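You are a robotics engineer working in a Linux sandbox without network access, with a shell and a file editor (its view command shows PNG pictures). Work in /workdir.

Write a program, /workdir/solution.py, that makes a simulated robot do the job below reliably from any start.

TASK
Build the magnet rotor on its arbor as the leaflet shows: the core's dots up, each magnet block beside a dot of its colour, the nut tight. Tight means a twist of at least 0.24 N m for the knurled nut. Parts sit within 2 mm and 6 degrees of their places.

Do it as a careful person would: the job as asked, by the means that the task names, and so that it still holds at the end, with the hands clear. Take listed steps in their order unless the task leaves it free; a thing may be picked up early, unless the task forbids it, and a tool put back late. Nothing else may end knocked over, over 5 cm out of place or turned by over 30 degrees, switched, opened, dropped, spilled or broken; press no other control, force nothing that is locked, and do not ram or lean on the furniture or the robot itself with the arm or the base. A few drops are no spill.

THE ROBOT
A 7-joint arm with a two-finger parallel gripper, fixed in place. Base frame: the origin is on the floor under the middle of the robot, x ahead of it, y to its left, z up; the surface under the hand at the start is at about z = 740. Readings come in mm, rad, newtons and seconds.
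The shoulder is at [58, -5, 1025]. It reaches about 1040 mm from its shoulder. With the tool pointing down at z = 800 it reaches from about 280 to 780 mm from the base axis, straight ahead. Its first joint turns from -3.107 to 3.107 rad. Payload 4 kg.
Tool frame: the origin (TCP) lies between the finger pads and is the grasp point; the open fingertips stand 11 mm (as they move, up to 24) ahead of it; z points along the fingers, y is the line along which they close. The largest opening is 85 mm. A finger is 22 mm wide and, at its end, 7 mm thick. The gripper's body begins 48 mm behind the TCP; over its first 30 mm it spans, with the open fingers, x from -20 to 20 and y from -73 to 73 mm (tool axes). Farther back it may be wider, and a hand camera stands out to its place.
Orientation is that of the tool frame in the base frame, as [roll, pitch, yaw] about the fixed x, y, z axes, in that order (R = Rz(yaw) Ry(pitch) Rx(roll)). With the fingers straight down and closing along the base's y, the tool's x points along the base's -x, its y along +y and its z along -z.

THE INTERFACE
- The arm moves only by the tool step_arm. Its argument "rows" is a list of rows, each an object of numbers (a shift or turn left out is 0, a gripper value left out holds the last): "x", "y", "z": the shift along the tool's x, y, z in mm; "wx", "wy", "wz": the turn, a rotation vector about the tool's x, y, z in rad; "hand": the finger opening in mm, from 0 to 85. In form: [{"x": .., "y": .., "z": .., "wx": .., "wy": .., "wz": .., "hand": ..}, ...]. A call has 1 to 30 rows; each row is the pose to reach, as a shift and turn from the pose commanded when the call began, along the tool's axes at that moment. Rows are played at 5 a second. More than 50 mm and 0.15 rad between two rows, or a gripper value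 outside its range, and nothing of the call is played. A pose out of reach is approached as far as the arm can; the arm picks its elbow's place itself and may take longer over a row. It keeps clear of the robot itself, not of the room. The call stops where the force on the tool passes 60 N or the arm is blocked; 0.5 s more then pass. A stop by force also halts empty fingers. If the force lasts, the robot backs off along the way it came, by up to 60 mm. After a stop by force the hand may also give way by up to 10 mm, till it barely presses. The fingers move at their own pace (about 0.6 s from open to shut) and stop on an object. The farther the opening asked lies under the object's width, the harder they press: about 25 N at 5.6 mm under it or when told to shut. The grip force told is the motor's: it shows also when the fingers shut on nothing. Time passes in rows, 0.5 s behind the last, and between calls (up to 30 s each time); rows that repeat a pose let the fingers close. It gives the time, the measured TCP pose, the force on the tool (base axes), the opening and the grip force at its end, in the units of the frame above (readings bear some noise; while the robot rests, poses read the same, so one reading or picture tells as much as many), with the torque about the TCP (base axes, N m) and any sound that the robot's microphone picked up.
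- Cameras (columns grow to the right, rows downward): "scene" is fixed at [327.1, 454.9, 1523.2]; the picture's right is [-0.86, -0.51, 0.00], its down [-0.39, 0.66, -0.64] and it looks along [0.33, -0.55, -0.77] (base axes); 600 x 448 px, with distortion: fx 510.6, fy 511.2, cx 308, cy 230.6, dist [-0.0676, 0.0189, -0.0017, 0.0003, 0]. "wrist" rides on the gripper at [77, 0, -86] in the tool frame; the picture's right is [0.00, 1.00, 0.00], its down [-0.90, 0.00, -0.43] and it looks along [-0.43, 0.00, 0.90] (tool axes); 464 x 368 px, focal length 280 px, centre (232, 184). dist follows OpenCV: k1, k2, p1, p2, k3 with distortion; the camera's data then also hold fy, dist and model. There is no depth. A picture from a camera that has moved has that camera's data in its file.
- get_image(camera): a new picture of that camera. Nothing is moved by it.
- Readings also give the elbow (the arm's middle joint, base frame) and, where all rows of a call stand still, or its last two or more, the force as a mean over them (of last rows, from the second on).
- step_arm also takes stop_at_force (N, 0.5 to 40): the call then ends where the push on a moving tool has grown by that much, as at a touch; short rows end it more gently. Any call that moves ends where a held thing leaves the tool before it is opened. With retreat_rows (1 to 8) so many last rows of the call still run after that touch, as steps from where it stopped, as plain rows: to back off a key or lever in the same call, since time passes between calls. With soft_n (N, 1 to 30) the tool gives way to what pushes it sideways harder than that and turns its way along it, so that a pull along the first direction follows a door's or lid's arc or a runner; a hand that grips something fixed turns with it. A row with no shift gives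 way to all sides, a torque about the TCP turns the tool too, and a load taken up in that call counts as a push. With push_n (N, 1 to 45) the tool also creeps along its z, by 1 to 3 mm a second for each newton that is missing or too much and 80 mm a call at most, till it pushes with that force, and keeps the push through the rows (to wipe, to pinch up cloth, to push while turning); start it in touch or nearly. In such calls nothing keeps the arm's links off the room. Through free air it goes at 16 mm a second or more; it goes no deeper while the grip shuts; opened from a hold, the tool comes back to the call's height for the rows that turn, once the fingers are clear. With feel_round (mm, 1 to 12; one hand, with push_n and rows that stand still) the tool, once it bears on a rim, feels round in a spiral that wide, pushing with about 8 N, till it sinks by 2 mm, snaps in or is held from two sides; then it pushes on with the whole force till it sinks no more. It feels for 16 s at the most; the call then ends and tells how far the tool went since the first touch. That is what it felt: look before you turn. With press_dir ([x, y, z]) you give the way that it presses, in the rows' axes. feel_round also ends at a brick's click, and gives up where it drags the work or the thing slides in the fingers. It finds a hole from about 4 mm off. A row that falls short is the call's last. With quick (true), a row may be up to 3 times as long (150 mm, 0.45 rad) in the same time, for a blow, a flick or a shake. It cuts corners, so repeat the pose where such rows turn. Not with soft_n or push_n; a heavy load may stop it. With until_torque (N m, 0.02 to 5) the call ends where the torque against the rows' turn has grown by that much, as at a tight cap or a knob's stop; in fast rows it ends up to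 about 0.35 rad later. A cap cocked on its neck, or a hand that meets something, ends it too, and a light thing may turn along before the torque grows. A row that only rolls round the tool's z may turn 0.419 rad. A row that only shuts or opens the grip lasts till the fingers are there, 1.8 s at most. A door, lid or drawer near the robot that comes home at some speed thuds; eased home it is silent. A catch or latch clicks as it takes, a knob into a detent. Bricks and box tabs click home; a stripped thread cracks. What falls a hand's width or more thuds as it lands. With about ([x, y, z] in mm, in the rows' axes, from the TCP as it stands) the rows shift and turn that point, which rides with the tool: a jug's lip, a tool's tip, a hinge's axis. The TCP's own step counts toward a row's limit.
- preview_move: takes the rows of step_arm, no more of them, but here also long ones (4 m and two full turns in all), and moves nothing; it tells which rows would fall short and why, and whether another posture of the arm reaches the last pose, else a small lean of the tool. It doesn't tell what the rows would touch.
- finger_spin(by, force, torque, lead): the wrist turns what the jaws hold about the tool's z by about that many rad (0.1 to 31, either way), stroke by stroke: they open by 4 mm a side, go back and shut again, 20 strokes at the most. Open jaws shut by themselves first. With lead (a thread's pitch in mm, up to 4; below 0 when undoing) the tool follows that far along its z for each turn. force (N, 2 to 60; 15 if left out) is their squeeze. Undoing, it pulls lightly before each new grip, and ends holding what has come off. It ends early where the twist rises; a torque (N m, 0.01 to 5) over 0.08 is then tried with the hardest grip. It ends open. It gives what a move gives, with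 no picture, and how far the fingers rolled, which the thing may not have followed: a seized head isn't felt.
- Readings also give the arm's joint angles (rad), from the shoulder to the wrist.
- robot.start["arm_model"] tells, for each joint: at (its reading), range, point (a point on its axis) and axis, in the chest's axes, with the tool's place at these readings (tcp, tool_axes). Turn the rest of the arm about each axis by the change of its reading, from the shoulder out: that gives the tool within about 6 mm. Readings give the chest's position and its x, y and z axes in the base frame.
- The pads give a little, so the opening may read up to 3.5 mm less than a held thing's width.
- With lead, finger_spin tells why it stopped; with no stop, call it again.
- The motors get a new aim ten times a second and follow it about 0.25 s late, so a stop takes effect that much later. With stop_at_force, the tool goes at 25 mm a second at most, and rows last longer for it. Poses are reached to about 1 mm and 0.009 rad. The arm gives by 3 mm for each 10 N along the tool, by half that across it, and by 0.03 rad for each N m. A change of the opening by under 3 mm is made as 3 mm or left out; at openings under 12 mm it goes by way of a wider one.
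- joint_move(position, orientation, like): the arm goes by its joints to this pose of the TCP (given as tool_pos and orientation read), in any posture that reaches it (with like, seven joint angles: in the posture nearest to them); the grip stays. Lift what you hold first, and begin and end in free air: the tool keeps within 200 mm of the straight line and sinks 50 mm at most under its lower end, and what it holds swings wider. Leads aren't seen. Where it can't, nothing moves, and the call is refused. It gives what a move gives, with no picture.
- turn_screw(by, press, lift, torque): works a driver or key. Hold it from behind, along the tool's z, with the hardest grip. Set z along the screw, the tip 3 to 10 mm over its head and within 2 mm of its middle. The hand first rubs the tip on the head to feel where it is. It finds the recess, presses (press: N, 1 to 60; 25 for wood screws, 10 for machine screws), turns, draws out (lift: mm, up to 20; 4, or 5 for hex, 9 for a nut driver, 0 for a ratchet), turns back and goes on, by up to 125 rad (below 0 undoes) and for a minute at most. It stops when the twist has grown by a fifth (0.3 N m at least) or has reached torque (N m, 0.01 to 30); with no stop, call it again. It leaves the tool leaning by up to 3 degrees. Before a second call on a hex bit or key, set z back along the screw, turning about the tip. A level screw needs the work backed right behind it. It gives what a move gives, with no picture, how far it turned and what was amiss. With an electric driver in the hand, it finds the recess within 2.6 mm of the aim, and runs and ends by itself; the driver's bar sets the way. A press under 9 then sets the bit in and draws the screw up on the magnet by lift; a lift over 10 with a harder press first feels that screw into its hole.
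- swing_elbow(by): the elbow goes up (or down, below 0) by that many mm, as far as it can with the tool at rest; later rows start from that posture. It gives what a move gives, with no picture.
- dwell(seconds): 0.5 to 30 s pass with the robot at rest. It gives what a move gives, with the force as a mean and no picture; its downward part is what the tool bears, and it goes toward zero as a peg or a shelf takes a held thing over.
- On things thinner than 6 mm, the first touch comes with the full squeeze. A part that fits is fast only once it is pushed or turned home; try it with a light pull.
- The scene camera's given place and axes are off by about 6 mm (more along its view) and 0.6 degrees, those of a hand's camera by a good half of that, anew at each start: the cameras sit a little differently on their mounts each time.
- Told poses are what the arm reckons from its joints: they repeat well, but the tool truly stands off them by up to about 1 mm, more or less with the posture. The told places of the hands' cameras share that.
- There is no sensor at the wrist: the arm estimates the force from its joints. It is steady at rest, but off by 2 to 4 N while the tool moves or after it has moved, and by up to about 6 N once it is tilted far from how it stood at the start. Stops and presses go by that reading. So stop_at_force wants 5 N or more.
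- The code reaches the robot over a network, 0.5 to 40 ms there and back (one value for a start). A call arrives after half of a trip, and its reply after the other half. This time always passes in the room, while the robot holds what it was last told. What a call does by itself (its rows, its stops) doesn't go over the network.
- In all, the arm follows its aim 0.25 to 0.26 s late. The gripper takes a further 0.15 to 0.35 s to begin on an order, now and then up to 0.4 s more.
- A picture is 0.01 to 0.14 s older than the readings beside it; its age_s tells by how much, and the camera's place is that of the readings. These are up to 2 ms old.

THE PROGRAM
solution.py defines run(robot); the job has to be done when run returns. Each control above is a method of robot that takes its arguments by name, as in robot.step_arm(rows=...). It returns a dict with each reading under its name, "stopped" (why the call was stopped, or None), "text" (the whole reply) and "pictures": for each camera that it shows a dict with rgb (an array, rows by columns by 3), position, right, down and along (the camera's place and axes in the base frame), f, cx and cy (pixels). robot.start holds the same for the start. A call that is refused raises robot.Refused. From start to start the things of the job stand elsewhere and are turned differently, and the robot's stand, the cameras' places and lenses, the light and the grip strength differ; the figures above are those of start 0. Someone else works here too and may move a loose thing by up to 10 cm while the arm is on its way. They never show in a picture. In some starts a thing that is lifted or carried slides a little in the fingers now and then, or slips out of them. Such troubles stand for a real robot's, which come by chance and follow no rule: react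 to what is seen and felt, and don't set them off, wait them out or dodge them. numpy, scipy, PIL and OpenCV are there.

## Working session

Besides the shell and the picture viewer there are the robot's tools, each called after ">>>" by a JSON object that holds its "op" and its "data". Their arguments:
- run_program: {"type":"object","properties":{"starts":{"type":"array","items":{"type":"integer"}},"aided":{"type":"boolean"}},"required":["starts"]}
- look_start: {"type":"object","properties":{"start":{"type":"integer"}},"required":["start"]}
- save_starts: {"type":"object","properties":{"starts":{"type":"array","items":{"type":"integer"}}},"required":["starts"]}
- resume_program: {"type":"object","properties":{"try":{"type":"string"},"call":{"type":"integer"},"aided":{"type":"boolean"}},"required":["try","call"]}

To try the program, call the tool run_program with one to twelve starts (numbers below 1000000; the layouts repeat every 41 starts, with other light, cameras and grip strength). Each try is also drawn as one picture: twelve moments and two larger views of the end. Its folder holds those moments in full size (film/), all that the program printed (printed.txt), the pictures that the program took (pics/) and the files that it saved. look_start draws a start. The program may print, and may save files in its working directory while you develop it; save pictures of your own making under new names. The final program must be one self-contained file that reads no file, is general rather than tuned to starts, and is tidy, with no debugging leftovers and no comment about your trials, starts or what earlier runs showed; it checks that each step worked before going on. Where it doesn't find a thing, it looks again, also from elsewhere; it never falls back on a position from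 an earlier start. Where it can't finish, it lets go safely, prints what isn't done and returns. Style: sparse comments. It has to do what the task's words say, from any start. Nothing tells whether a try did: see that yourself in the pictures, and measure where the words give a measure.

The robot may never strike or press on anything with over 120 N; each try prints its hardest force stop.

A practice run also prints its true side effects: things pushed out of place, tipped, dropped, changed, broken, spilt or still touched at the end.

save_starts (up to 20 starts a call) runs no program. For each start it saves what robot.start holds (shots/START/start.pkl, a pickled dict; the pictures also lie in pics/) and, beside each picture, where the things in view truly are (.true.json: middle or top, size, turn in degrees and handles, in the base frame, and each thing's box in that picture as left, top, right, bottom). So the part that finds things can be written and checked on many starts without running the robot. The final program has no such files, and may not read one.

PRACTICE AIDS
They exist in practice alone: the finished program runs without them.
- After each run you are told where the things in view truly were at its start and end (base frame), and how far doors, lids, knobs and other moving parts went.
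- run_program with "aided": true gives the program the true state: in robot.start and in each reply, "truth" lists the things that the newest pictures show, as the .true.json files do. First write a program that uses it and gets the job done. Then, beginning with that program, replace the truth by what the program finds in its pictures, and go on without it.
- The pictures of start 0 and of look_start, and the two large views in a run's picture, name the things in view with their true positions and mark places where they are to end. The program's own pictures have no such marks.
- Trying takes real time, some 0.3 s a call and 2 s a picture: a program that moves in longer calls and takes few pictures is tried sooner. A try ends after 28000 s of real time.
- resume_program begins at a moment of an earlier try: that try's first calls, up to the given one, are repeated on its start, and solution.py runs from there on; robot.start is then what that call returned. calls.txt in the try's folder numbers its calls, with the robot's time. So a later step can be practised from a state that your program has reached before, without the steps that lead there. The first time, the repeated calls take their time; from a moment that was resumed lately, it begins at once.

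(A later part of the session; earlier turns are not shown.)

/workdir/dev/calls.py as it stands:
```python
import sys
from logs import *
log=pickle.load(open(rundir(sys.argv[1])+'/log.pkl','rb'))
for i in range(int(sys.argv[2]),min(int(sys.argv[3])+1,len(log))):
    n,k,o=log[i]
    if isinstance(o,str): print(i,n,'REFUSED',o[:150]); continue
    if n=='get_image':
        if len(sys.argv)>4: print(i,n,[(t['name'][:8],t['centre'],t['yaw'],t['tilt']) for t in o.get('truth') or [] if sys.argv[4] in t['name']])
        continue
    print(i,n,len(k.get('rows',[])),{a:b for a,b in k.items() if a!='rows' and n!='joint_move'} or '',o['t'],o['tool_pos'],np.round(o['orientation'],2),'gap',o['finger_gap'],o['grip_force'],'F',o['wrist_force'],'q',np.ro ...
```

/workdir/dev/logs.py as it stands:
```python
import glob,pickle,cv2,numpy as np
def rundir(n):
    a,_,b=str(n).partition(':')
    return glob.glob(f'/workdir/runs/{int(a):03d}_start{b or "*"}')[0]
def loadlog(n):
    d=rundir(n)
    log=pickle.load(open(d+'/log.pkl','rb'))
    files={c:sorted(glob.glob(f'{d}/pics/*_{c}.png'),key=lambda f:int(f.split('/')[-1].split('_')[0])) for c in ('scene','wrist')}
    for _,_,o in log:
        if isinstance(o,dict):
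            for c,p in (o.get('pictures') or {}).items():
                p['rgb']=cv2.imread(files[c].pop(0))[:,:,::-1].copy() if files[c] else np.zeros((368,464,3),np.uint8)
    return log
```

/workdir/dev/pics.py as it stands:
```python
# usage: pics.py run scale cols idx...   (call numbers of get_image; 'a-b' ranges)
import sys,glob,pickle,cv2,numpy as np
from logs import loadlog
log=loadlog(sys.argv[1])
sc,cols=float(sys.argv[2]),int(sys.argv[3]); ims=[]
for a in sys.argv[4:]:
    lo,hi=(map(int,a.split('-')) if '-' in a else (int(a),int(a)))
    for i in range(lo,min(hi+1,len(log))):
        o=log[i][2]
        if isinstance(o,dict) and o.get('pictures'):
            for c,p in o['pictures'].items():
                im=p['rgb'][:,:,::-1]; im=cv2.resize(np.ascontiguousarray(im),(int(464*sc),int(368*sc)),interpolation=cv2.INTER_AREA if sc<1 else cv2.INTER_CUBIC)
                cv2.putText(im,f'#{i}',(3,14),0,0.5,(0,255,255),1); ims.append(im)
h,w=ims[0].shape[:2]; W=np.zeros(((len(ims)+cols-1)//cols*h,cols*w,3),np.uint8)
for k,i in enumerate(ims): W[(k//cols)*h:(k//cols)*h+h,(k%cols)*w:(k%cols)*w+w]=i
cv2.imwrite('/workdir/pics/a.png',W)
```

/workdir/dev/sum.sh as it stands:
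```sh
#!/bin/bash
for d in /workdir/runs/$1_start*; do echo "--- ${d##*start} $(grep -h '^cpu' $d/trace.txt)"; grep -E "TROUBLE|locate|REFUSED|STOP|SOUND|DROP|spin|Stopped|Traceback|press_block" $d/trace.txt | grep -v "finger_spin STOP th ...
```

>>> {"op": "run_program", "data": {"starts": [1000,1001,1002,1003,1004,1005,1006,1007,1008,1009,1010,1011], "aided": true}}

```text
start 1000: the program ran to its end; ended at 572 s after 230 calls; force stops 0; side effects: none; picture: runs/020_start1000/film.png
truly, at the start (base frame, mm): rotor core middle [591.0, -137.0, 755.0], turned 5.0 degrees; end ring middle [811.0, -237.0, 744.0], turned -7.0 degrees; end ring middle [527.0, -295.0, 744.0], turned -85.0 degrees; magnet block middle [605.0, 267.0, 759.0], turned 0.0 degrees; magnet block middle [655.0, 267.0, 759.0], turned 0.0 degrees; magnet block middle [605.0, 222.0, 759.0], turned 0.0 degrees; magnet block middle [655.0, 222.0, 759.0], turned 0.0 degrees; magnet block middle [605.0, 177.0, 759.0], turned 0.0 degrees; magnet block middle [655.0, 177.0, 759.0], turned 0.0 degrees; magnet block middle [605.0, 132.0, 759.0], turned 0.0 degrees; magnet block middle [655.0, 132.0, 759.0], turned 0.0 degrees; knurled nut middle [617.0, -272.0, 746.0], turned -121.0 degrees
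truly, at the end (base frame, mm): rotor core middle [640.0, 0.0, 803.0], turned 178.0 degrees; end ring middle [640.0, 0.0, 784.0], turned 179.0 degrees; end ring middle [640.0, 0.0, 822.0], turned -179.0 degrees; knurled nut middle [640.0, 0.0, 832.0], turned -58.0 degrees; leaflet middle [859.0, 67.0, 873.0], turned -108.0 degrees
The rotor is built and its nut is tight.
cpu 14 calls 231 pics 60

start 1001: the program ran to its end; ended at 540 s after 228 calls; force stops 0; side effects: none; picture: runs/020_start1001/film.png
truly, at the start (base frame, mm): rotor core middle [640.0, -225.0, 755.0], turned -87.0 degrees; end ring middle [551.0, 30.0, 744.0], turned 120.0 degrees; end ring middle [546.0, -364.0, 744.0], turned 117.0 degrees; magnet block middle [655.0, 167.0, 759.0], turned 0.0 degrees; magnet block middle [705.0, 167.0, 759.0], turned 0.0 degrees; magnet block middle [655.0, 122.0, 759.0], turned 0.0 degrees; magnet block middle [705.0, 122.0, 759.0], turned 0.0 degrees; magnet block middle [655.0, 77.0, 759.0], turned 0.0 degrees; magnet block middle [705.0, 77.0, 759.0], turned 0.0 degrees; magnet block middle [655.0, 32.0, 759.0], turned 0.0 degrees; magnet block middle [705.0, 32.0, 759.0], turned 0.0 degrees; knurled nut middle [756.0, -378.0, 746.0], turned 18.0 degrees
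truly, at the end (base frame, mm): rotor core middle [690.0, -100.0, 803.0], turned 179.0 degrees; end ring middle [690.0, -100.0, 784.0], turned 180.0 degrees; end ring middle [690.0, -100.0, 822.0], turned 179.0 degrees; knurled nut middle [690.0, -100.0, 832.0], turned 34.0 degrees; leaflet middle [996.0, -143.0, 873.0], turned -89.0 degrees
The rotor is built and its nut is tight.
cpu 14 calls 229 pics 62

start 1002: the program ran to its end; ended at 2303 s after 318 calls; force stops 0; side effects: none; picture: runs/020_start1002/film.png
truly, at the start (base frame, mm): rotor core middle [711.0, -93.0, 755.0], turned -125.0 degrees; end ring middle [509.0, 89.0, 744.0], turned -21.0 degrees; end ring middle [435.0, -98.0, 744.0], turned 85.0 degrees; magnet block middle [605.0, 317.0, 759.0], turned 0.0 degrees; magnet block middle [655.0, 317.0, 759.0], turned 0.0 degrees; magnet block middle [605.0, 272.0, 759.0], turned 0.0 degrees; magnet block middle [655.0, 272.0, 759.0], turned 0.0 degrees; magnet block middle [605.0, 227.0, 759.0], turned 0.0 degrees; magnet block middle [655.0, 227.0, 759.0], turned 0.0 degrees; magnet block middle [605.0, 182.0, 759.0], turned 0.0 degrees; magnet block middle [655.0, 182.0, 759.0], turned 0.0 degrees; knurled nut middle [735.0, -200.0, 746.0], turned 51.0 degrees
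truly, at the end (base frame, mm): rotor core middle [640.0, 50.0, 803.0], turned 179.0 degrees; end ring middle [640.0, 50.0, 784.0], turned -180.0 degrees; end ring middle [640.0, 50.0, 822.0], turned 180.0 degrees; knurled nut middle [640.0, 50.0, 832.0], turned 67.0 degrees; leaflet middle [918.0, 31.0, 873.0], turned -97.0 degrees
The rotor is built and its nut is tight.
cpu 13 calls 319 pics 61

start 1003: the program ran to its end; ended at 579 s after 210 calls; force stops 0; side effects: none; picture: runs/020_start1003/film.png
truly, at the start (base frame, mm): rotor core middle [649.0, -184.0, 755.0], turned 44.0 degrees; end ring middle [376.0, -131.0, 744.0], turned -149.0 degrees; end ring middle [756.0, 33.0, 744.0], turned 180.0 degrees; magnet block middle [605.0, 267.0, 759.0], turned 0.0 degrees; magnet block middle [655.0, 267.0, 759.0], turned 0.0 degrees; magnet block middle [605.0, 222.0, 759.0], turned 0.0 degrees; magnet block middle [655.0, 222.0, 759.0], turned 0.0 degrees; magnet block middle [605.0, 177.0, 759.0], turned 0.0 degrees; magnet block middle [655.0, 177.0, 759.0], turned 0.0 degrees; magnet block middle [605.0, 132.0, 759.0], turned 0.0 degrees; magnet block middle [655.0, 132.0, 759.0], turned 0.0 degrees; knurled nut middle [656.0, -303.0, 746.0], turned -154.0 degrees
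truly, at the end (base frame, mm): rotor core middle [640.0, 0.0, 803.0], turned -180.0 degrees; end ring middle [640.0, 0.0, 822.0], turned -180.0 degrees; end ring middle [640.0, 0.0, 784.0], turned -180.0 degrees; knurled nut middle [640.0, 0.0, 832.0], turned 41.0 degrees; leaflet middle [928.0, 76.0, 873.0], turned -89.0 degrees
The rotor is built and its nut is tight.
cpu 12 calls 211 pics 56

start 1004: the program ran to its end; ended at 556 s after 221 calls; force stops 0; side effects: none; picture: runs/020_start1004/film.png
truly, at the start (base frame, mm): rotor core middle [548.0, -464.0, 755.0], turned 150.0 degrees; end ring middle [708.0, -367.0, 744.0], turned -138.0 degrees; end ring middle [513.0, -147.0, 744.0], turned -177.0 degrees; magnet block middle [605.0, 17.0, 759.0], turned 0.0 degrees; magnet block middle [655.0, 17.0, 759.0], turned 0.0 degrees; magnet block middle [605.0, -28.0, 759.0], turned 0.0 degrees; magnet block middle [655.0, -28.0, 759.0], turned 0.0 degrees; magnet block middle [605.0, -73.0, 759.0], turned 0.0 degrees; magnet block middle [655.0, -73.0, 759.0], turned 0.0 degrees; magnet block middle [605.0, -118.0, 759.0], turned 0.0 degrees; magnet block middle [655.0, -118.0, 759.0], turned 0.0 degrees; knurled nut middle [742.0, -494.0, 746.0], turned 77.0 degrees
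truly, at the end (base frame, mm): rotor core middle [640.0, -250.0, 803.0], turned 179.0 degrees; end ring middle [640.0, -250.0, 784.0], turned -180.0 degrees; end ring middle [640.0, -250.0, 822.0], turned 179.0 degrees; knurled nut middle [640.0, -250.0, 832.0], turned -101.0 degrees; leaflet middle [937.0, -277.0, 873.0], turned -80.0 degrees
The rotor is built and its nut is tight.
cpu 12 calls 222 pics 59

start 1005: the program ran to its end; ended at 578 s after 239 calls; force stops 0; side effects: none; picture: runs/020_start1005/film.png
truly, at the start (base frame, mm): rotor core middle [559.0, 405.0, 755.0], turned -32.0 degrees; end ring middle [671.0, 362.0, 744.0], turned -4.0 degrees; end ring middle [539.0, 267.0, 744.0], turned -102.0 degrees; magnet block middle [695.0, -17.0, 759.0], turned -180.0 degrees; magnet block middle [645.0, -17.0, 759.0], turned -180.0 degrees; magnet block middle [695.0, 28.0, 759.0], turned -180.0 degrees; magnet block middle [645.0, 28.0, 759.0], turned -180.0 degrees; magnet block middle [695.0, 73.0, 759.0], turned -180.0 degrees; magnet block middle [645.0, 73.0, 759.0], turned -180.0 degrees; magnet block middle [695.0, 118.0, 759.0], turned -180.0 degrees; magnet block middle [645.0, 118.0, 759.0], turned -180.0 degrees; knurled nut middle [663.0, 437.0, 746.0], turned -153.0 degrees; leaflet middle [356.0, 259.0, 873.0], turned 98.0 degrees
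truly, at the end (base frame, mm): rotor core middle [660.0, 250.0, 803.0], turned -1.0 degrees; end ring middle [660.0, 250.0, 822.0], turned 0.0 degrees; end ring middle [660.0, 250.0, 784.0], turned -1.0 degrees; knurled nut middle [660.0, 250.0, 832.0], turned -164.0 degrees; leaflet middle [356.0, 259.0, 873.0], turned 98.0 degrees
The rotor is built and its nut is tight.
cpu 13 calls 240 pics 62

start 1006: the program ran to its end; ended at 918 s after 445 calls; force stops 0; side effects: none; picture: runs/020_start1006/film.png
truly, at the start (base frame, mm): rotor core middle [758.0, -36.0, 755.0], turned -107.0 degrees; end ring middle [648.0, 11.0, 744.0], turned -138.0 degrees; end ring middle [400.0, -54.0, 744.0], turned 82.0 degrees; magnet block middle [605.0, 418.0, 759.0], turned 0.0 degrees; magnet block middle [655.0, 418.0, 759.0], turned 0.0 degrees; magnet block middle [605.0, 373.0, 759.0], turned 0.0 degrees; magnet block middle [655.0, 373.0, 759.0], turned 0.0 degrees; magnet block middle [605.0, 328.0, 759.0], turned 0.0 degrees; magnet block middle [655.0, 328.0, 759.0], turned 0.0 degrees; magnet block middle [605.0, 283.0, 759.0], turned 0.0 degrees; magnet block middle [655.0, 283.0, 759.0], turned 0.0 degrees; knurled nut middle [845.0, -52.0, 746.0], turned 69.0 degrees
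truly, at the end (base frame, mm): rotor core middle [640.0, 150.0, 803.0], turned -178.0 degrees; end ring middle [640.0, 150.0, 784.0], turned -179.0 degrees; end ring middle [640.0, 150.0, 822.0], turned -179.0 degrees; knurled nut middle [640.0, 150.0, 832.0], turned 58.0 degrees; leaflet middle [903.0, 239.0, 873.0], turned -81.0 degrees
The rotor is built and its nut is tight.
cpu 75 calls 446 pics 139

start 1007: the program ran to its end; ended at 550 s after 245 calls; force stops 0; side effects: none; picture: runs/020_start1007/film.png
truly, at the start (base frame, mm): rotor core middle [708.0, -96.0, 755.0], turned -77.0 degrees; end ring middle [548.0, -49.0, 744.0], turned 79.0 degrees; end ring middle [503.0, -187.0, 744.0], turned -140.0 degrees; magnet block middle [605.0, 317.0, 759.0], turned 0.0 degrees; magnet block middle [655.0, 317.0, 759.0], turned 0.0 degrees; magnet block middle [605.0, 272.0, 759.0], turned 0.0 degrees; magnet block middle [655.0, 272.0, 759.0], turned 0.0 degrees; magnet block middle [605.0, 227.0, 759.0], turned 0.0 degrees; magnet block middle [655.0, 227.0, 759.0], turned 0.0 degrees; magnet block middle [605.0, 182.0, 759.0], turned 0.0 degrees; magnet block middle [655.0, 182.0, 759.0], turned 0.0 degrees; knurled nut middle [775.0, -254.0, 746.0], turned 83.0 degrees
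truly, at the end (base frame, mm): rotor core middle [640.0, 50.0, 803.0], turned 180.0 degrees; end ring middle [640.0, 50.0, 784.0], turned -180.0 degrees; end ring middle [640.0, 50.0, 822.0], turned 180.0 degrees; knurled nut middle [640.0, 50.0, 832.0], turned 101.0 degrees; leaflet middle [905.0, 103.0, 873.0], turned -99.0 degrees
The rotor is built and its nut is tight.
cpu 20 calls 246 pics 68

start 1008: the program ran to its end; ended at 565 s after 253 calls; force stops 0; side effects: none; picture: runs/020_start1008/film.png
truly, at the start (base frame, mm): rotor core middle [823.0, -104.0, 755.0], turned -178.0 degrees; end ring middle [585.0, -86.0, 744.0], turned -114.0 degrees; end ring middle [758.0, -190.0, 744.0], turned -150.0 degrees; magnet block middle [655.0, 267.0, 759.0], turned 0.0 degrees; magnet block middle [705.0, 267.0, 759.0], turned 0.0 degrees; magnet block middle [655.0, 222.0, 759.0], turned 0.0 degrees; magnet block middle [705.0, 222.0, 759.0], turned 0.0 degrees; magnet block middle [655.0, 177.0, 759.0], turned 0.0 degrees; magnet block middle [705.0, 177.0, 759.0], turned 0.0 degrees; magnet block middle [655.0, 132.0, 759.0], turned 0.0 degrees; magnet block middle [705.0, 132.0, 759.0], turned 0.0 degrees; knurled nut middle [729.0, -316.0, 746.0], turned -81.0 degrees
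truly, at the end (base frame, mm): rotor core middle [690.0, 0.0, 803.0], turned 180.0 degrees; end ring middle [690.0, 0.0, 784.0], turned 180.0 degrees; end ring middle [690.0, 0.0, 822.0], turned -179.0 degrees; knurled nut middle [690.0, 0.0, 832.0], turned -60.0 degrees; leaflet middle [997.0, 52.0, 873.0], turned -88.0 degrees
The rotor is built and its nut is tight.
cpu 14 calls 254 pics 66

start 1009: the program ran to its end; ended at 845 s after 562 calls; force stops 0; side effects: none; picture: runs/020_start1009/film.png
truly, at the start (base frame, mm): rotor core middle [204.0, -693.0, 755.0], turned -146.0 degrees; end ring middle [-54.0, -451.0, 744.0], turned 26.0 degrees; end ring middle [-7.0, -589.0, 744.0], turned -121.0 degrees; magnet block middle [417.0, -555.0, 759.0], turned -90.0 degrees; magnet block middle [417.0, -605.0, 759.0], turned -90.0 degrees; magnet block middle [372.0, -555.0, 759.0], turned -90.0 degrees; magnet block middle [372.0, -605.0, 759.0], turned -90.0 degrees; magnet block middle [327.0, -555.0, 759.0], turned -90.0 degrees; magnet block middle [327.0, -605.0, 759.0], turned -90.0 degrees; magnet block middle [282.0, -555.0, 759.0], turned -90.0 degrees; magnet block middle [282.0, -605.0, 759.0], turned -90.0 degrees; knurled nut middle [-21.0, -702.0, 746.0], turned -45.0 degrees
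truly, at the end (base frame, mm): rotor core middle [150.0, -590.0, 803.0], turned 91.0 degrees; end ring middle [150.0, -590.0, 822.0], turned 89.0 degrees; end ring middle [150.0, -590.0, 784.0], turned 91.0 degrees; knurled nut middle [162.0, -592.0, 841.0], turned 90.0 degrees
Stopped: the arm did not get there (out of reach). Not done: nut.
cpu 37 calls 563 pics 144

start 1010: the program ran to its end; ended at 564 s after 230 calls; force stops 0; side effects: none; picture: runs/020_start1010/film.png
truly, at the start (base frame, mm): rotor core middle [765.0, -30.0, 755.0], turned 122.0 degrees; end ring middle [595.0, -42.0, 744.0], turned 169.0 degrees; end ring middle [512.0, 78.0, 744.0], turned 141.0 degrees; magnet block middle [605.0, 367.0, 759.0], turned 0.0 degrees; magnet block middle [655.0, 367.0, 759.0], turned 0.0 degrees; magnet block middle [605.0, 322.0, 759.0], turned 0.0 degrees; magnet block middle [655.0, 322.0, 759.0], turned 0.0 degrees; magnet block middle [605.0, 277.0, 759.0], turned 0.0 degrees; magnet block middle [655.0, 277.0, 759.0], turned 0.0 degrees; magnet block middle [605.0, 232.0, 759.0], turned 0.0 degrees; magnet block middle [655.0, 232.0, 759.0], turned 0.0 degrees; knurled nut middle [728.0, -167.0, 746.0], turned 149.0 degrees
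truly, at the end (base frame, mm): rotor core middle [640.0, 100.0, 803.0], turned -180.0 degrees; end ring middle [640.0, 100.0, 822.0], turned 179.0 degrees; end ring middle [640.0, 100.0, 784.0], turned -180.0 degrees; knurled nut middle [640.0, 100.0, 832.0], turned -18.0 degrees; leaflet middle [951.0, 88.0, 873.0], turned -86.0 degrees
The rotor is built and its nut is tight.
cpu 17 calls 231 pics 64

start 1011: the program ran to its end; ended at 540 s after 228 calls; force stops 0; side effects: none; picture: runs/020_start1011/film.png
truly, at the start (base frame, mm): rotor core middle [676.0, -144.0, 755.0], turned -163.0 degrees; end ring middle [529.0, 101.0, 744.0], turned 18.0 degrees; end ring middle [743.0, -275.0, 744.0], turned -29.0 degrees; magnet block middle [655.0, 268.0, 759.0], turned 0.0 degrees; magnet block middle [705.0, 268.0, 759.0], turned 0.0 degrees; magnet block middle [655.0, 223.0, 759.0], turned 0.0 degrees; magnet block middle [705.0, 223.0, 759.0], turned 0.0 degrees; magnet block middle [655.0, 178.0, 759.0], turned 0.0 degrees; magnet block middle [705.0, 178.0, 759.0], turned 0.0 degrees; magnet block middle [655.0, 133.0, 759.0], turned 0.0 degrees; magnet block middle [705.0, 133.0, 759.0], turned 0.0 degrees; knurled nut middle [805.0, -127.0, 746.0], turned 169.0 degrees
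truly, at the end (base frame, mm): rotor core middle [690.0, 0.0, 803.0], turned 179.0 degrees; end ring middle [690.0, 0.0, 784.0], turned 178.0 degrees; end ring middle [690.0, 0.0, 822.0], turned 180.0 degrees; knurled nut middle [690.0, 0.0, 832.0], turned 158.0 degrees; leaflet middle [926.0, 137.0, 873.0], turned -79.0 degrees
The rotor is built and its nut is tight.
cpu 12 calls 229 pics 59
```

```bash
cd /workdir && dev/sum.sh 020 | awk '!/felt round/' | uniq -f2 | head -120
```

```text
--- 1000 cpu 14 calls 231 pics 60
 #200 SLIP [628.3, -126.1, 791.3] 0.0
 #222 515s spin 25 0.29 -> True
 #226 567s spin 2 0.29 -> True
--- 1001 cpu 14 calls 229 pics 62
 #222 523s spin 25 0.29 -> True
 #224 536s spin 4 0.45 -> True
--- 1002 cpu 13 calls 319 pics 61
 #198 509s spin 25 0.29 -> True
 #314 2297s spin 2 0.29 -> True
--- 1003 cpu 12 calls 211 pics 56
 #202 512s spin 25 0.29 -> True
 #206 574s spin 2 0.29 -> True
--- 1004 cpu 12 calls 222 pics 59
 #213 514s spin 25 0.29 -> True
 #217 552s spin 2 0.29 -> True
--- 1005 cpu 13 calls 240 pics 62
 #212 SLIP [649.6, 336.9, 837.1] 0.0
 #233 542s spin 25 0.29 -> True
 #235 573s spin 4 0.45 -> True
--- 1006 cpu 75 calls 446 pics 139
 #147 SLIP [646.1, 258.8, 811.0] 0.0
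 #159 242s locate -> <[637.1 324.4 755.8] y-48.7 t87.9>
 #175 269s locate -> <[639.7 318.8 755.8] y-53.4 t88.1>
 #191 298s locate -> <[646.1 305.3 755.6] y-42.1 t89.3>
 #207 325s locate -> <[649.7 301.8 755.8] y-31.6 t88.6>
 #223 352s locate -> <[645.7 306.5 755.7] y-29.9 t89.0>
 #239 379s locate -> <[641. 312.7 755.9] y-30.7 t88.9>
 #255 405s locate -> <[647. 306.3 756. ] y-33.7 t88.5>
 #271 433s locate -> <[645.6 308.6 755.6] y-22.4 t88.1>
 #287 461s locate -> <[654.7 298.9 755.8] y-29.4 t88.5>
 #304 489s locate -> <[660.1 293.5 755.7] y-17.5 t88.2>
 #320 516s locate -> <[675.8 281.9 747.1] y-135.3 t73.2>
!! #335 540s choose blue TROUBLE the fingers cannot get at the blue block
 #347 555s locate -> <[676. 281.8 748.6] y12.1 t72.3>
 #381 SLIP [399.8, -54.1, 778.3] 25.2
!! #381 616s take TROUBLE the end ring left the fingers
 #406 SLIP [845.5, -52.5, 784.1] 0.0
!! #406 650s take TROUBLE the nut left the fingers
 #439 888s spin 25 0.29 -> True
 #441 913s spin 4 0.45 -> True
--- 1007 cpu 20 calls 246 pics 68
 #28 50s locate -> <[512.6 -6.4 744.7] y0.8 t1.3>
 #38 SLIP [590.1, 27.6, 875.5] 2.1
 #239 531s spin 25 0.29 -> True
 #241 545s spin 4 0.45 -> True
--- 1008 cpu 14 calls 254 pics 66
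 #23 SLIP [690.2, 0.2, 875.0] 0.0
 #247 547s spin 25 0.29 -> True
 #249 561s spin 4 0.45 -> True
--- 1009 cpu 37 calls 563 pics 144
 #481 finger_spin STOP the grip shut on nothing [161.1, -594.8, 867.2] 12.0
!! #481 744s spin 6 0.29 TROUBLE the fingers lost the nut
!! #516 789s choose nut TROUBLE no nut was found
!! #537 823s take TROUBLE the arm did not get there (out of reach)
!! #539 825s take TROUBLE the arm did not get there (out of reach)
!! #541 826s take TROUBLE the arm did not get there (out of reach)
!! #543 828s take TROUBLE the arm did not get there (out of reach)
!! #545 830s take TROUBLE the arm did not get there (out of reach)
!! #547 832s take TROUBLE the arm did not get there (out of reach)
!! #549 833s take TROUBLE the arm did not get there (out of reach)
!! #551 835s take TROUBLE the arm did not get there (out of reach)
!! #553 837s take TROUBLE the arm did not get there (out of reach)
!! #555 838s take TROUBLE the arm did not get there (out of reach)
!! #557 840s take TROUBLE the arm did not get there (out of reach)
!! #559 842s take TROUBLE the arm did not get there (out of reach)
!! #561 843s take TROUBLE the arm did not get there (out of reach)
Stopped: the arm did not get there (out of reach). Not done: nut.
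--- 1010 cpu 17 calls 231 pics 64
 #98 SLIP [632.7, 146.2, 877.4] 0.0
 #113 168s locate -> <[632.1 165. 755.7] y128.0 t0.8>
 #224 547s spin 25 0.29 -> True
 #226 560s spin 4 0.45 -> True
--- 1011 cpu 12 calls 229 pics 59
 #222 522s spin 25 0.29 -> True
 #224 536s spin 4 0.45 -> True
```

View /workdir/runs/020_start1009/film.png

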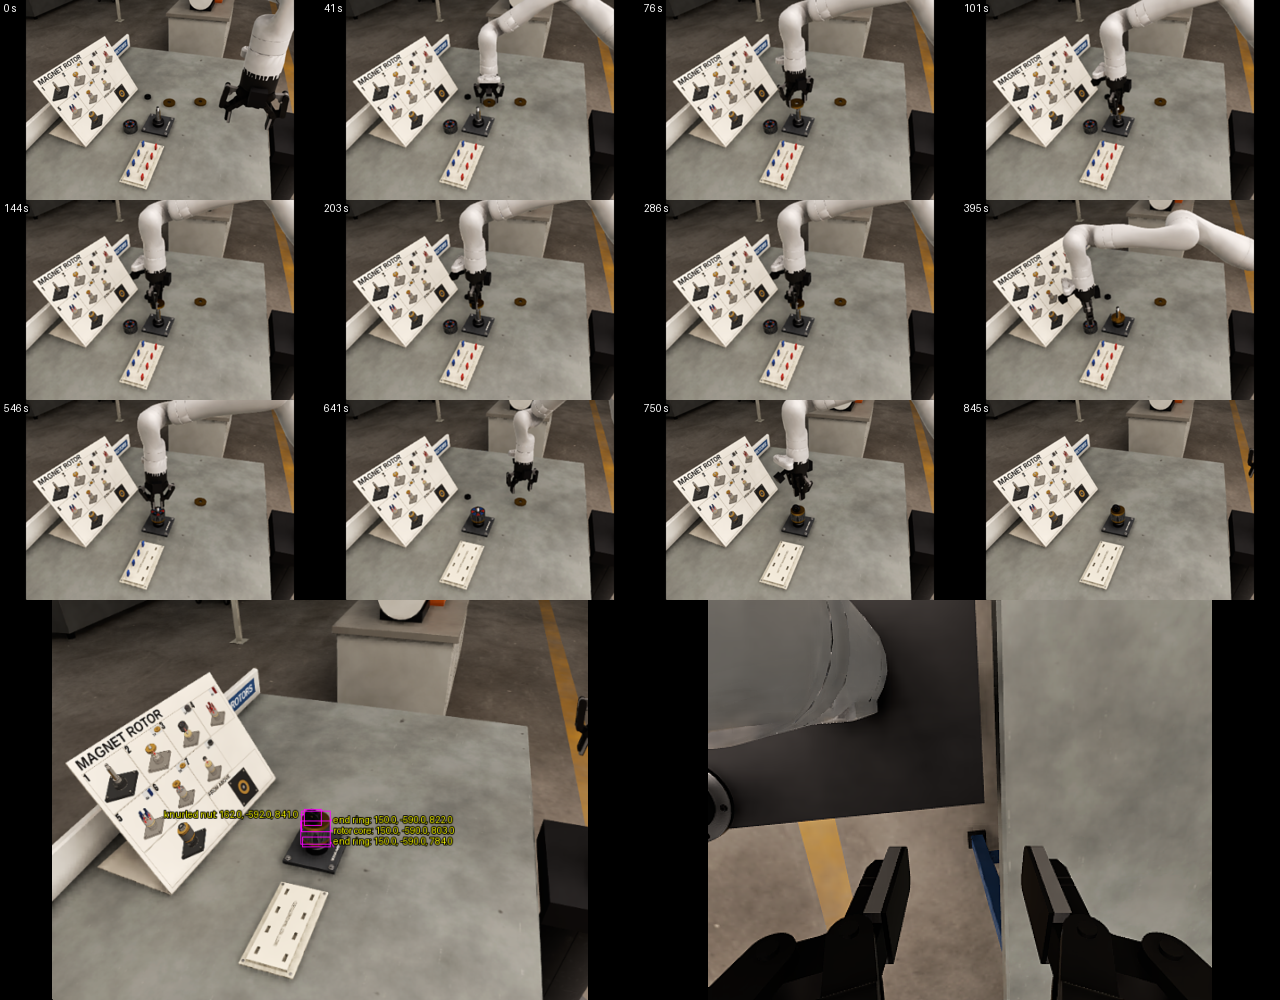

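```bash
cd /workdir && sed -n '1,45p' runs/020_start1009/trace.txt | cut -c1-190; echo ...; sed -n '/build nut/,$p' runs/020_start1009/trace.txt | cut -c1-190 | head -70
```

```text
== #0 0s survey 
   #4 13s find_arbor  -> <[ 150.4 -592.6  741.4] y0.3 t0.0>
   #12 26s calibrate  -> (<[ 77.8  -1.2 -80.5] y90.4 t25.6> <[ 151.  -592.   740.8] y-0.2 t0.1> (0.95 0.86 0.93 0.90))
   #12 26s key_direction  -> 1.57
   #12 note + core[205 -695 755] -  hints re re re re bl bl bl bl pockets 0
   #12 note + core[205 -694 755] ring[ -5 -590 745] - core[205 -695 755] hints re re re re bl bl bl bl pockets 0
   #12 note + ring[-51 -453 744] nut[-19 -703 747] -  hints re re re re bl bl bl bl pockets 0
   #12 note + core[204 -695 756] ring[ -4 -591 744] ring[-51 -453 744] nut[-20 -703 747] - core[205 -694 755] ring[ -5 -590 745] ring[-51 -453 744] nut[-19 -703 747] hints re re re re bl bl 
   #15 note +  -  hints co co pockets 8
== #15 32s build ring 44.00
   #15 32s choose ring -> stage0 ring<[  -4.3 -590.7  744.2] y-126.4 t0.0> grasp<[  -4.3 -590.7  762.1] y13.6 t0.0> w55.0 
   #17 36s remeasure  -> <[  -6.9 -590.9  744.1] y-123.6 t0.1>
   #19 39s feel  -> -0.37
   #20 39s confirm  -> <[  -7.2 -590.7  744.4] y-122.9 t0.3>
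   #22 43s take  -> True
   #24 48s measure_held  -> <[-0.1 -0.  16.6] y140.0 t0.4>
   #24 48s measure_grip  -> <[-0.1 -0.  16.6] y140.0 t0.4>
   #26 52s feel  -> 46.19
   #28 54s measure_held  -> <[ 0.2 -0.  16.4] y140.4 t0.5>
   #28 54s measure_grip  -> <[ 0.2 -0.  16.4] y140.4 t0.5>
   #30 57s feel  -> 48.10
   #32 59s measure_held  -> <[ 0.  -0.  16.5] y140.1 t0.4>
   #32 59s measure_grip  -> <[ 0.  -0.  16.5] y140.1 t0.4>
   #34 63s feel  -> 46.11
   #36 64s measure_held  -> <[-0.1 -0.  16.6] y139.5 t0.6>
   #36 64s measure_grip  -> <[-0.1 -0.  16.6] y139.5 t0.6>
   #38 68s feel  -> 48.30
   #40 70s measure_held  -> <[ 0.  -0.  16.4] y139.3 t0.6>
   #40 70s measure_grip  -> <[ 0.  -0.  16.4] y139.3 t0.6>
   #42 74s feel  -> 46.00
== #43 76s lay_down 
   #43 76s plan_rest  -> <[  11.  -592.   744.8] y108.2 t0.0>
   #45 82s feel  -> 23.70
   #47 85s choose ring -> stage0 ring<[  11.  -592.   744.8] y108.2 t0.0> grasp<[  11.  -592.   762.7] y-71.8 t0.0> w55.0 
   #49 88s remeasure  -> <[  11.5 -592.9  744.5] y108.2 t0.2>
   #51 91s feel  -> -0.25
   #52 91s confirm  -> <[  11.5 -593.   744.9] y108.1 t0.5>
   #54 94s take  -> True
   #56 97s measure_held  -> <[-0.1  0.  18.3] y-179.0 t0.4>
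   #56 97s measure_grip  -> <[-0.1  0.  18.3] y-179.0 t0.4>
   #58 101s feel  -> 46.60
   #60 102s measure_held  -> <[-0.4  0.  18.5] y-177.9 t1.2>
   #60 102s measure_grip  -> <[-0.4  0.  18.5] y-177.9 t1.2>
   #62 106s feel  -> 47.20
   #64 108s measure_held  -> <[-0.1 -0.  18. ] y-177.4 t1.9>
...
== #469 706s build nut 92.00
   #469 706s choose nut -> stage0 nut<[ -19.9 -703.4  746.7] y-0.0 t0.0> grasp<[ -19.9 -703.4  766. ] y-90.0 t0.0> w31.0 
   #471 708s remeasure  -> <[ -22.3 -703.7  746.9] y0.0 t0.0>
   #473 711s feel  -> 0.09
   #474 711s confirm  -> <[ -22.2 -703.4  747. ] y-0.0 t0.2>
   #476 714s take  -> True
   #478 718s measure_held  -> <[-1.7  0.  20.8] y-90.1 t0.2>
   #478 718s measure_grip  -> <[-1.7  0.  20.8] y-90.1 t0.2>
   #480 721s feel  -> 11.18
   #481 finger_spin STOP the grip shut on nothing [161.1, -594.8, 867.2] 12.0
!! #481 744s spin 6 0.29 TROUBLE the fingers lost the nut
   #485 748s measure_on_shaft  -> None
   #487 750s measure_on_shaft  -> None
   #487 750s is_in nut 92.00 -> False
   #490 note +  -  hints co co co co pockets 8
   #492 note +  -  hints co co co co pockets 8
   #494 note +  -  hints co co co co pockets 8
   #496 note +  -  hints co co co co pockets 8
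   #498 note +  -  hints co co co co pockets 8
   #500 note +  -  hints co co co co pockets 8
   #502 note +  -  hints co co co co pockets 8
   #504 note +  -  hints co co co co pockets 8
   #506 note +  -  hints co co co co pockets 8
   #508 note +  -  hints co co co co pockets 8
   #510 note +  -  hints co co co co pockets 8
   #512 note +  -  hints co co co co pockets 8
   #514 note +  -  hints co co co co pockets 8
   #516 note +  -  hints co co co co pockets 8
!! #516 789s choose nut TROUBLE no nut was found
   #519 note +  -  hints co co co co pockets 8
   #521 note +  -  hints co co co co pockets 8
   #523 note +  -  hints co co co co pockets 8
   #525 note +  -  hints co co co co pockets 8
   #527 note +  -  hints co co co co pockets 8
   #529 note +  -  hints co co co co pockets 8
   #531 note +  -  hints co co co co pockets 8
   #533 note +  -  hints co co co co pockets 8
   #535 note + nut[-58 161 747] -  hints co co co co pockets 8
   #535 814s choose nut -> stage1 nut<[-58.2 161.  747. ] y-0.0 t0.0> grasp<[-58.6 161.5 768.6] y130.0 t18.3> w31.0 
!! #537 823s take  TROUBLE the arm did not get there (out of reach)
   #537 823s choose nut -> stage1 nut<[-58.2 161.  747. ] y-0.0 t0.0> grasp<[-58.6 161.5 768.6] y130.0 t18.3> w31.0 
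!! #539 825s take  TROUBLE the arm did not get there (out of reach)
   #539 825s choose nut -> stage1 nut<[-58.2 161.  747. ] y-0.0 t0.0> grasp<[-58.6 161.5 768.6] y130.0 t18.3> w31.0 
!! #541 826s take  TROUBLE the arm did not get there (out of reach)
   #541 826s choose nut -> stage1 nut<[-58.2 161.  747. ] y-0.0 t0.0> grasp<[-58.6 161.5 768.6] y130.0 t18.3> w31.0 
!! #543 828s take  TROUBLE the arm did not get there (out of reach)
   #543 828s choose nut -> stage1 nut<[-58.2 161.  747. ] y-0.0 t0.0> grasp<[-58.6 161.5 768.6] y130.0 t18.3> w31.0 
!! #545 830s take  TROUBLE the arm did not get there (out of reach)
   #545 830s choose nut -> stage1 nut<[-58.2 161.  747. ] y-0.0 t0.0> grasp<[-58.6 161.5 768.6] y130.0 t18.3> w31.0 
!! #547 832s take  TROUBLE the arm did not get there (out of reach)
   #547 832s choose nut -> stage1 nut<[-58.2 161.  747. ] y-0.0 t0.0> grasp<[-58.6 161.5 768.6] y130.0 t18.3> w31.0 
!! #549 833s take  TROUBLE the arm did not get there (out of reach)
   #549 833s choose nut -> stage1 nut<[-58.2 161.  747. ] y-0.0 t0.0> grasp<[-58.6 161.5 768.6] y130.0 t18.3> w31.0 
!! #551 835s take  TROUBLE the arm did not get there (out of reach)
   #551 835s choose nut -> stage1 nut<[-58.2 161.  747. ] y-0.0 t0.0> grasp<[-58.6 161.5 768.6] y130.0 t18.3> w31.0 
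!! #553 837s take  TROUBLE the arm did not get there (out of reach)
   #553 837s choose nut -> stage1 nut<[-58.2 161.  747. ] y-0.0 t0.0> grasp<[-58.6 161.5 768.6] y130.0 t18.3> w31.0 
!! #555 838s take  TROUBLE the arm did not get there (out of reach)
   #555 838s choose nut -> stage1 nut<[-58.2 161.  747. ] y-0.0 t0.0> grasp<[-58.6 161.5 768.6] y130.0 t18.3> w31.0 
!! #557 840s take  TROUBLE the arm did not get there (out of reach)
   #557 840s choose nut -> stage1 nut<[-58.2 161.  747. ] y-0.0 t0.0> grasp<[-58.6 161.5 768.6] y130.0 t18.3> w31.0 
!! #559 842s take  TROUBLE the arm did not get there (out of reach)
   #559 842s choose nut -> stage1 nut<[-58.2 161.  747. ] y-0.0 t0.0> grasp<[-58.6 161.5 768.6] y130.0 t18.3> w31.0 
!! #561 843s take  TROUBLE the arm did not get there (out of reach)
Stopped: the arm did not get there (out of reach). Not done: nut.
cpu 37 calls 563 pics 144
```

```bash
cd /workdir && sed -n '/build nut/,$p' runs/020_start1002/trace.txt | cut -c1-220 | head -40; cd dev; python3 calls.py 20:1002 194 215 | cut -c1-200
```

```text
== #180 270s build nut 92.00
   #180 270s choose nut -> stage0 nut<[ 735.5 -199.7  746.1] y0.0 t0.0> grasp<[ 735.5 -199.7  765.4] y-20.0 t0.0> w31.0 
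   #182 272s remeasure  -> <[ 735.4 -199.8  746.1] y0.0 t0.1>
   #184 275s feel  -> -0.38
   #185 275s confirm  -> <[ 734.9 -199.7  746. ] y0.0 t0.3>
   #187 279s take  -> True
   #189 282s measure_held  -> <[-1.8 -0.  20.4] y-20.1 t0.1>
   #189 282s measure_grip  -> <[-1.8 -0.  20.4] y-20.1 t0.1>
   #191 286s feel  -> 5.74
   #192 309s spin 6 0.29 -> False
   #194 372s spin 25 0.29 -> False
   #196 435s spin 25 0.29 -> False
   #198 finger_spin STOP the twist at the wrist rose to the torque asked for [639.5, 50.2, 853.3] 47.6
   #198 509s spin 25 0.29 -> True
   #200 520s spin 4 0.45 -> False
   #202 564s spin 2 0.29 -> False
   #204 639s spin 25 0.29 -> False
   #206 finger_spin STOP the twist at the wrist rose to the torque asked for [640.0, 50.0, 854.4] 47.6
   #206 652s spin 25 0.29 -> True
   #208 675s spin 4 0.45 -> False
   #210 703s spin 2 0.29 -> False
   #212 769s spin 25 0.29 -> False
   #214 847s spin 25 0.29 -> False
   #217 850s measure_on_shaft  -> <[640.3  50.2 831.8] y-179.9 t0.2>
   #219 853s measure_on_shaft  -> <[640.3  50.2 832. ] y-179.9 t0.1>
   #219 853s is_in nut 92.00 -> False
   #222 finger_spin STOP the twist at the wrist rose to the torque asked for [639.9, 50.2, 853.8] 47.6
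   #222 911s spin 25 0.29 -> True
   #224 934s spin 4 0.45 -> False
   #226 969s spin 2 0.29 -> False
   #228 finger_spin STOP the twist at the wrist rose to the torque asked for [640.7, 50.2, 853.6] 47.6
   #228 992s spin 25 0.29 -> True
   #230 1015s spin 4 0.45 -> False
   #232 1026s spin 2 0.29 -> False
   #234 finger_spin STOP the twist at the wrist rose to the torque asked for [640.3, 50.2, 854.1] 48.4
   #234 1041s spin 25 0.29 -> True
   #236 1073s spin 4 0.45 -> False
   #238 1100s spin 2 0.29 -> False
   #240 1161s spin 25 0.29 -> False
   #242 finger_spin STOP the twist at the wrist rose to the torque asked for [639.8, 50.5, 854.4] 46.8
194 finger_spin 0 {'by': 25, 'force': 25, 'torque': 0.29, 'lead': 1.0} 371.8 [640.0, 49.9, 852.3] [3.14 0.01 3.07] gap 48.0 0.1 F [0.2, -1.1, 1.4] q [ 0.5  0.9  0.8  1.3 -0.6  1.2 -2.9] 
195 step_arm 2  372.7 [640.3, 49.9, 854.3] [-3.14 -0.    3.07] gap 48.0 0.1 F [0.1, -0.4, 1.2] q [ 0.5  0.9  0.8  1.3 -0.6  1.2 -2.9] 
196 finger_spin 0 {'by': 25, 'force': 25, 'torque': 0.29, 'lead': 1.0} 434.8 [640.0, 50.0, 852.9] [3.13 0.   3.07] gap 47.6 0.0 F [-0.5, -0.3, 0.8] q [ 0.4  0.9  0.7  1.3 -0.6  1.2 -2.9] 
197 step_arm 2  435.7 [639.8, 50.0, 853.6] [-3.14  0.    3.07] gap 47.2 0.1 F [-0.3, -0.6, -0.2] q [ 0.5  0.9  0.8  1.3 -0.6  1.2 -2.9] 
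198 finger_spin 0 {'by': 25, 'force': 25, 'torque': 0.29, 'lead': 1.0} 508.9 [639.5, 50.2, 853.3] [-3.14  0.01  1.24] gap 47.6 0.0 F [0.4, 0.0, -0.1] q [ 0.1  0.8  0.1  1.3 -0.1  1.1  1.2] the twist a
199 step_arm 2  509.8 [640.5, 49.6, 854.3] [-3.14 -0.    1.24] gap 47.6 0.1 F [-1.1, 0.7, 0.5] q [ 0.1  0.8  0.1  1.3 -0.1  1.1  1.2] 
200 finger_spin 0 {'by': 4, 'force': 25, 'torque': 0.45, 'lead': 1.0} 520.4 [639.4, 50.2, 854.3] [-3.14  0.   -2.76] gap 47.2 0.1 F [-0.1, -1.6, 0.9] q [ 0.5  0.9  0.8  1.3 -0.6  1.2 -2.4] 
201 step_arm 2  521.4 [640.7, 49.7, 854.4] [-3.14  0.   -2.76] gap 47.2 0.1 F [0.2, -1.7, 0.8] q [ 0.5  0.9  0.8  1.3 -0.6  1.2 -2.4] 
202 finger_spin 0 {'by': 2, 'force': 25, 'torque': 0.29, 'lead': 1.0} 563.8 [640.5, 50.4, 854.4] [ 3.14  0.   -2.74] gap 48.0 0.0 F [-0.9, 0.5, -0.4] q [ 0.4  0.9  0.7  1.3 -0.6  1.2 -2.5] 
203 step_arm 2  564.7 [640.0, 50.3, 854.4] [ 3.14  0.   -2.74] gap 48.0 0.2 F [-0.2, 0.8, -0.3] q [ 0.4  0.9  0.7  1.3 -0.6  1.2 -2.5] 
204 finger_spin 0 {'by': 25, 'force': 25, 'torque': 0.29, 'lead': 1.0} 638.9 [640.0, 50.1, 854.4] [3.14 0.01 0.77] gap 48.4 0.1 F [-1.1, 0.7, 0.8] q [-0.   0.8 -0.2  1.2  0.2  1.1  0.6] 
205 step_arm 2  639.8 [640.0, 49.9, 854.4] [ 3.14 -0.    0.77] gap 48.4 0.1 F [-1.5, 0.2, 1.1] q [-0.   0.8 -0.2  1.3  0.2  1.1  0.6] 
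206 finger_spin 0 {'by': 25, 'force': 25, 'torque': 0.29, 'lead': 1.0} 652.3 [640.0, 50.0, 854.4] [ 3.14 -0.    0.7 ] gap 47.6 0.1 F [0.2, -0.5, 1.0] q [-0.   0.8 -0.2  1.3  0.1  1.1  0.5] the twist a
207 step_arm 2  653.2 [640.0, 50.0, 854.4] [ 3.14 -0.    0.7 ] gap 47.6 0.0 F [0.3, -0.7, 0.9] q [-0.   0.8 -0.2  1.3  0.1  1.1  0.5] 
208 finger_spin 0 {'by': 4, 'force': 25, 'torque': 0.45, 'lead': 1.0} 675.4 [640.5, 50.6, 854.2] [-3.14  0.   -0.13] gap 47.2 0.2 F [0.1, -1.7, 0.5] q [ 0.1  0.8  0.   1.2 -0.   1.1 -0.2] 
209 step_arm 2  676.4 [640.5, 50.5, 854.6] [-3.14  0.   -0.13] gap 47.2 0.1 F [0.2, -1.5, 0.5] q [ 0.1  0.8  0.   1.2 -0.   1.1 -0.2] 
210 finger_spin 0 {'by': 2, 'force': 25, 'torque': 0.29, 'lead': 1.0} 703.4 [639.6, 49.4, 854.9] [-3.14  0.   -2.22] gap 48.0 0.1 F [-0.8, 0.6, 1.9] q [ 0.4  0.8  0.5  1.3 -0.4  1.1 -2. ] 
211 step_arm 2  704.3 [640.8, 50.0, 854.3] [ 3.14 -0.   -2.22] gap 48.0 0.1 F [-0.7, 0.5, 1.5] q [ 0.4  0.9  0.5  1.3 -0.4  1.1 -2. ] 
212 finger_spin 0 {'by': 25, 'force': 25, 'torque': 0.29, 'lead': 1.0} 769.1 [639.6, 50.1, 854.6] [3.14 0.   2.76] gap 47.6 0.1 F [-0.8, -0.8, 0.8] q [ 0.6  1.   1.   1.3 -0.8  1.3 -3.1] 
213 step_arm 2  770.1 [640.5, 50.6, 854.0] [-3.14 -0.    2.76] gap 47.6 0.1 F [-1.0, 0.0, 1.1] q [ 0.6  1.   1.   1.3 -0.8  1.3 -3.1] 
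214 finger_spin 0 {'by': 25, 'force': 25, 'torque': 0.29, 'lead': 1.0} 847.1 [640.3, 50.2, 855.0] [ 3.14 -0.   -2.38] gap 47.6 0.0 F [1.4, -0.7, 0.8] q [ 0.4  0.9  0.6  1.3 -0.5  1.2 -2.1] 
215 step_arm 3  848.2 [640.5, 49.7, 873.2] [ 3.14 -0.   -2.38] gap 47.6 0.0 F [-0.3, -0.5, 1.2] q [ 0.4  0.8  0.6  1.2 -0.5  1.2 -2.1] 
```

```bash
cd /workdir && grep -nE "build|feel  -> (4[0-9]|[0-3]\.|-)|is_in" runs/020_start1009/trace.txt | cut -c1-110 | awk '{printf "%s | ", $0} END {print ""}' | sed 's/  */ /g' | cut -c1-4500; cd dev; python3 calls.py 20:1009 23 43 | cut -c1-170; python3 pics.py 20:1009 1 3 24 28 478 485 487 6
```

```text
10:== #15 32s build ring 44.00 | 13: #19 39s feel -> -0.37 | 18: #26 52s feel -> 46.19 | 21: #30 57s feel -> 48.10 | 24: #34 63s feel -> 46.11 | 27: #38 68s feel -> 48.30 | 30: #42 74s feel -> 46.00 | 36: #51 91s feel -> -0.25 | 41: #58 101s feel -> 46.60 | 44: #62 106s feel -> 47.20 | 47: #66 112s feel -> 47.52 | 50: #70 117s feel -> 47.57 | 53: #74 123s feel -> 46.24 | 59: #83 138s feel -> -0.72 | 64: #90 148s feel -> 48.20 | 67: #94 153s feel -> 46.79 | 70: #98 159s feel -> 45.21 | 73: #102 164s feel -> 47.51 | 76: #106 170s feel -> 47.24 | 82: #115 185s feel -> -0.31 | 87: #122 195s feel -> 45.72 | 90: #126 201s feel -> 47.15 | 93: #130 206s feel -> 45.44 | 96: #134 212s feel -> 47.34 | 99: #138 218s feel -> 47.91 | 105: #147 233s feel -> -0.43 | 110: #154 243s feel -> 45.06 | 113: #158 249s feel -> 46.58 | 116: #162 254s feel -> 48.30 | 119: #166 260s feel -> 46.72 | 122: #170 265s feel -> 47.67 | 128: #179 280s feel -> 0.07 | 133: #186 290s feel -> 45.66 | 136: #190 296s feel -> 48.00 | 139: #194 301s feel -> 46.82 | 142: #198 307s feel -> 45.90 | 145: #202 312s feel -> 47.83 | 151: #211 328s feel -> -0.53 | 156: #218 338s feel -> 47.26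 | 159: #222 343s feel -> 46.87 | 162: #226 348s feel -> 47.23 | 165: #230 354s feel -> 46.73 | 168: #234 359s feel -> 47.77 | 174: #243 375s feel -> -0.16 | 179: #250 387s feel -> 3.33 | 181: #254 393s is_in ring 44.00 -> True | 182:== #254 393s build core 63.00 | 185: #258 398s feel -> 0.07 | 208: #290 450s feel -> -0.23 | 213: #297 463s feel -> 2.91 | 215: #301 467s is_in core 63.00 -> True | 216:== #301 467s build red 63.00 | 219: #305 472s feel -> 0.04 | 224: #312 483s feel -> -0.18 | 228: #316 486s is_in red 63.00 -> True | 229:== #316 486s build red 63.00 | 232: #320 491s feel -> 0.13 | 237: #327 502s feel -> -0.06 | 239: #331 506s is_in red 63.00 -> True | 240:== #331 506s build red 63.00 | 243: #335 511s feel -> 0.35 | 248: #342 522s feel -> -0.58 | 250: #346 526s is_in red 63.00 -> True | 251:== #346 526s build red 63.00 | 254: #350 532s feel -> -0.15 | 259: #357 543s feel -> -0.30 | 261: #361 547s is_in red 63.00 -> True | 262:== #361 547s build blue 63.00 | 265: #365 552s feel -> 0.03 | 270: #372 563s feel -> -0.05 | 273: #376 567s is_in blue 63.00 -> True | 274:== #376 567s build blue 63.00 | 277: #380 572s feel -> 0.85 | 287: #392 594s is_in blue 63.00 -> True | 288:== #392 594s build blue 63.00 | 291: #396 600s feel -> -0.15 | 296: #403 611s feel -> 0.50 | 299: #407 615s is_in blue 63.00 -> True | 300:== #407 615s build blue 63.00 | 303: #411 621s feel -> 0.35 | 308: #418 632s feel -> 0.09 | 310: #422 636s is_in blue 63.00 -> True | 311:== #422 636s build ring 82.00 | 314: #426 644s feel -> -0.74 | 337: #458 692s feel -> 0.02 | 342: #465 702s feel -> 3.00 | 344: #469 706s is_in ring 82.00 -> True | 345:== #469 706s build nut 92.00 | 348: #473 711s feel -> 0.09 | 358: #487 750s is_in nut 92.00 -> False | 
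23 step_arm 24  48.2 [150.8, -591.9, 874.5] [-3.13  0.   -2.28] gap 56.3 34.1 F [-0.6, 0.2, -1.9] q [-1.3  0.8  0.2  1.2 -0.2  1.2 -0.7] 
25 step_arm 2  49.2 [150.7, -592.5, 865.6] [-3.14  0.   -2.27] gap 56.3 34.1 F [-0.7, 0.2, -2.3] q [-1.3  0.8  0.2  1.2 -0.2  1.1 -0.7] 
26 step_arm 24 {'stop_at_force': 11} 51.9 [150.0, -591.1, 843.6] [-3.14  0.   -2.27] gap 56.3 34.1 F [-0.9, 3.4, -2.8] q [-1.3  0.9  0.2  1.2 -0.2  1.1 -0.7] stopped in r
27 step_arm 6  53.6 [151.8, -593.3, 874.5] [-3.13 -0.01 -2.27] gap 56.3 34.0 F [-0.6, -0.2, -2.6] q [-1.3  0.8  0.2  1.2 -0.2  1.1 -0.7] 
29 step_arm 2  54.6 [150.7, -591.8, 864.6] [-3.14  0.   -2.23] gap 56.3 33.8 F [-0.4, -0.6, -2.1] q [-1.3  0.8  0.2  1.2 -0.2  1.1 -0.7] 
30 step_arm 24 {'stop_at_force': 11} 57.3 [151.1, -592.1, 845.3] [-3.14  0.   -2.23] gap 56.3 33.4 F [0.0, 0.7, -1.1] q [-1.3  0.9  0.2  1.2 -0.2  1.1 -0.7] stopped in ro
31 step_arm 6  59.1 [151.4, -591.0, 873.9] [-3.14  0.   -2.23] gap 56.3 33.7 F [0.1, -1.1, -4.0] q [-1.3  0.8  0.2  1.2 -0.2  1.2 -0.7] 
33 step_arm 2  60.1 [150.6, -592.1, 864.8] [-3.13  0.   -2.31] gap 56.3 32.9 F [-0.3, -0.9, -2.4] q [-1.3  0.8  0.2  1.2 -0.2  1.1 -0.8] 
34 step_arm 24 {'stop_at_force': 11} 62.7 [150.1, -591.0, 843.4] [-3.13  0.   -2.31] gap 56.3 33.7 F [-1.5, 1.8, -1.4] q [-1.3  0.9  0.2  1.2 -0.2  1.1 -0.7] stopped in r
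35 step_arm 6  64.5 [151.5, -592.8, 874.1] [-3.13  0.   -2.31] gap 56.3 33.7 F [-1.2, 0.6, -4.3] q [-1.3  0.8  0.2  1.2 -0.2  1.2 -0.8] 
37 step_arm 2  65.5 [151.6, -591.7, 864.8] [-3.13 -0.01 -2.21] gap 56.3 33.7 F [0.4, -0.2, -1.9] q [-1.3  0.8  0.2  1.2 -0.2  1.1 -0.7] 
38 step_arm 24 {'stop_at_force': 11} 68.1 [151.5, -592.3, 845.7] [-3.13 -0.01 -2.21] gap 56.3 33.4 F [0.8, -0.4, 1.2] q [-1.3  0.9  0.2  1.2 -0.2  1.1 -0.7] stopped in ro
39 step_arm 6  69.8 [150.4, -591.3, 873.4] [-3.13 -0.01 -2.21] gap 56.3 33.2 F [0.4, -0.1, -3.3] q [-1.3  0.8  0.2  1.2 -0.2  1.1 -0.7] 
41 step_arm 3  71.0 [151.3, -591.9, 864.9] [-3.13 -0.   -2.35] gap 56.3 33.6 F [-0.6, 0.9, -1.8] q [-1.3  0.8  0.3  1.2 -0.2  1.1 -0.8] 
42 step_arm 24 {'stop_at_force': 11} 73.7 [149.9, -591.0, 843.2] [-3.14 -0.   -2.35] gap 56.3 33.8 F [-0.8, 2.2, -2.7] q [-1.3  0.9  0.3  1.2 -0.2  1.1 -0.8] stopped in r
43 step_arm 7  75.7 [152.1, -593.2, 874.5] [-3.14 -0.01 -2.36] gap 56.3 33.9 F [-0.6, -0.9, -3.2] q [-1.3  0.8  0.3  1.2 -0.2  1.2 -0.8] 
```

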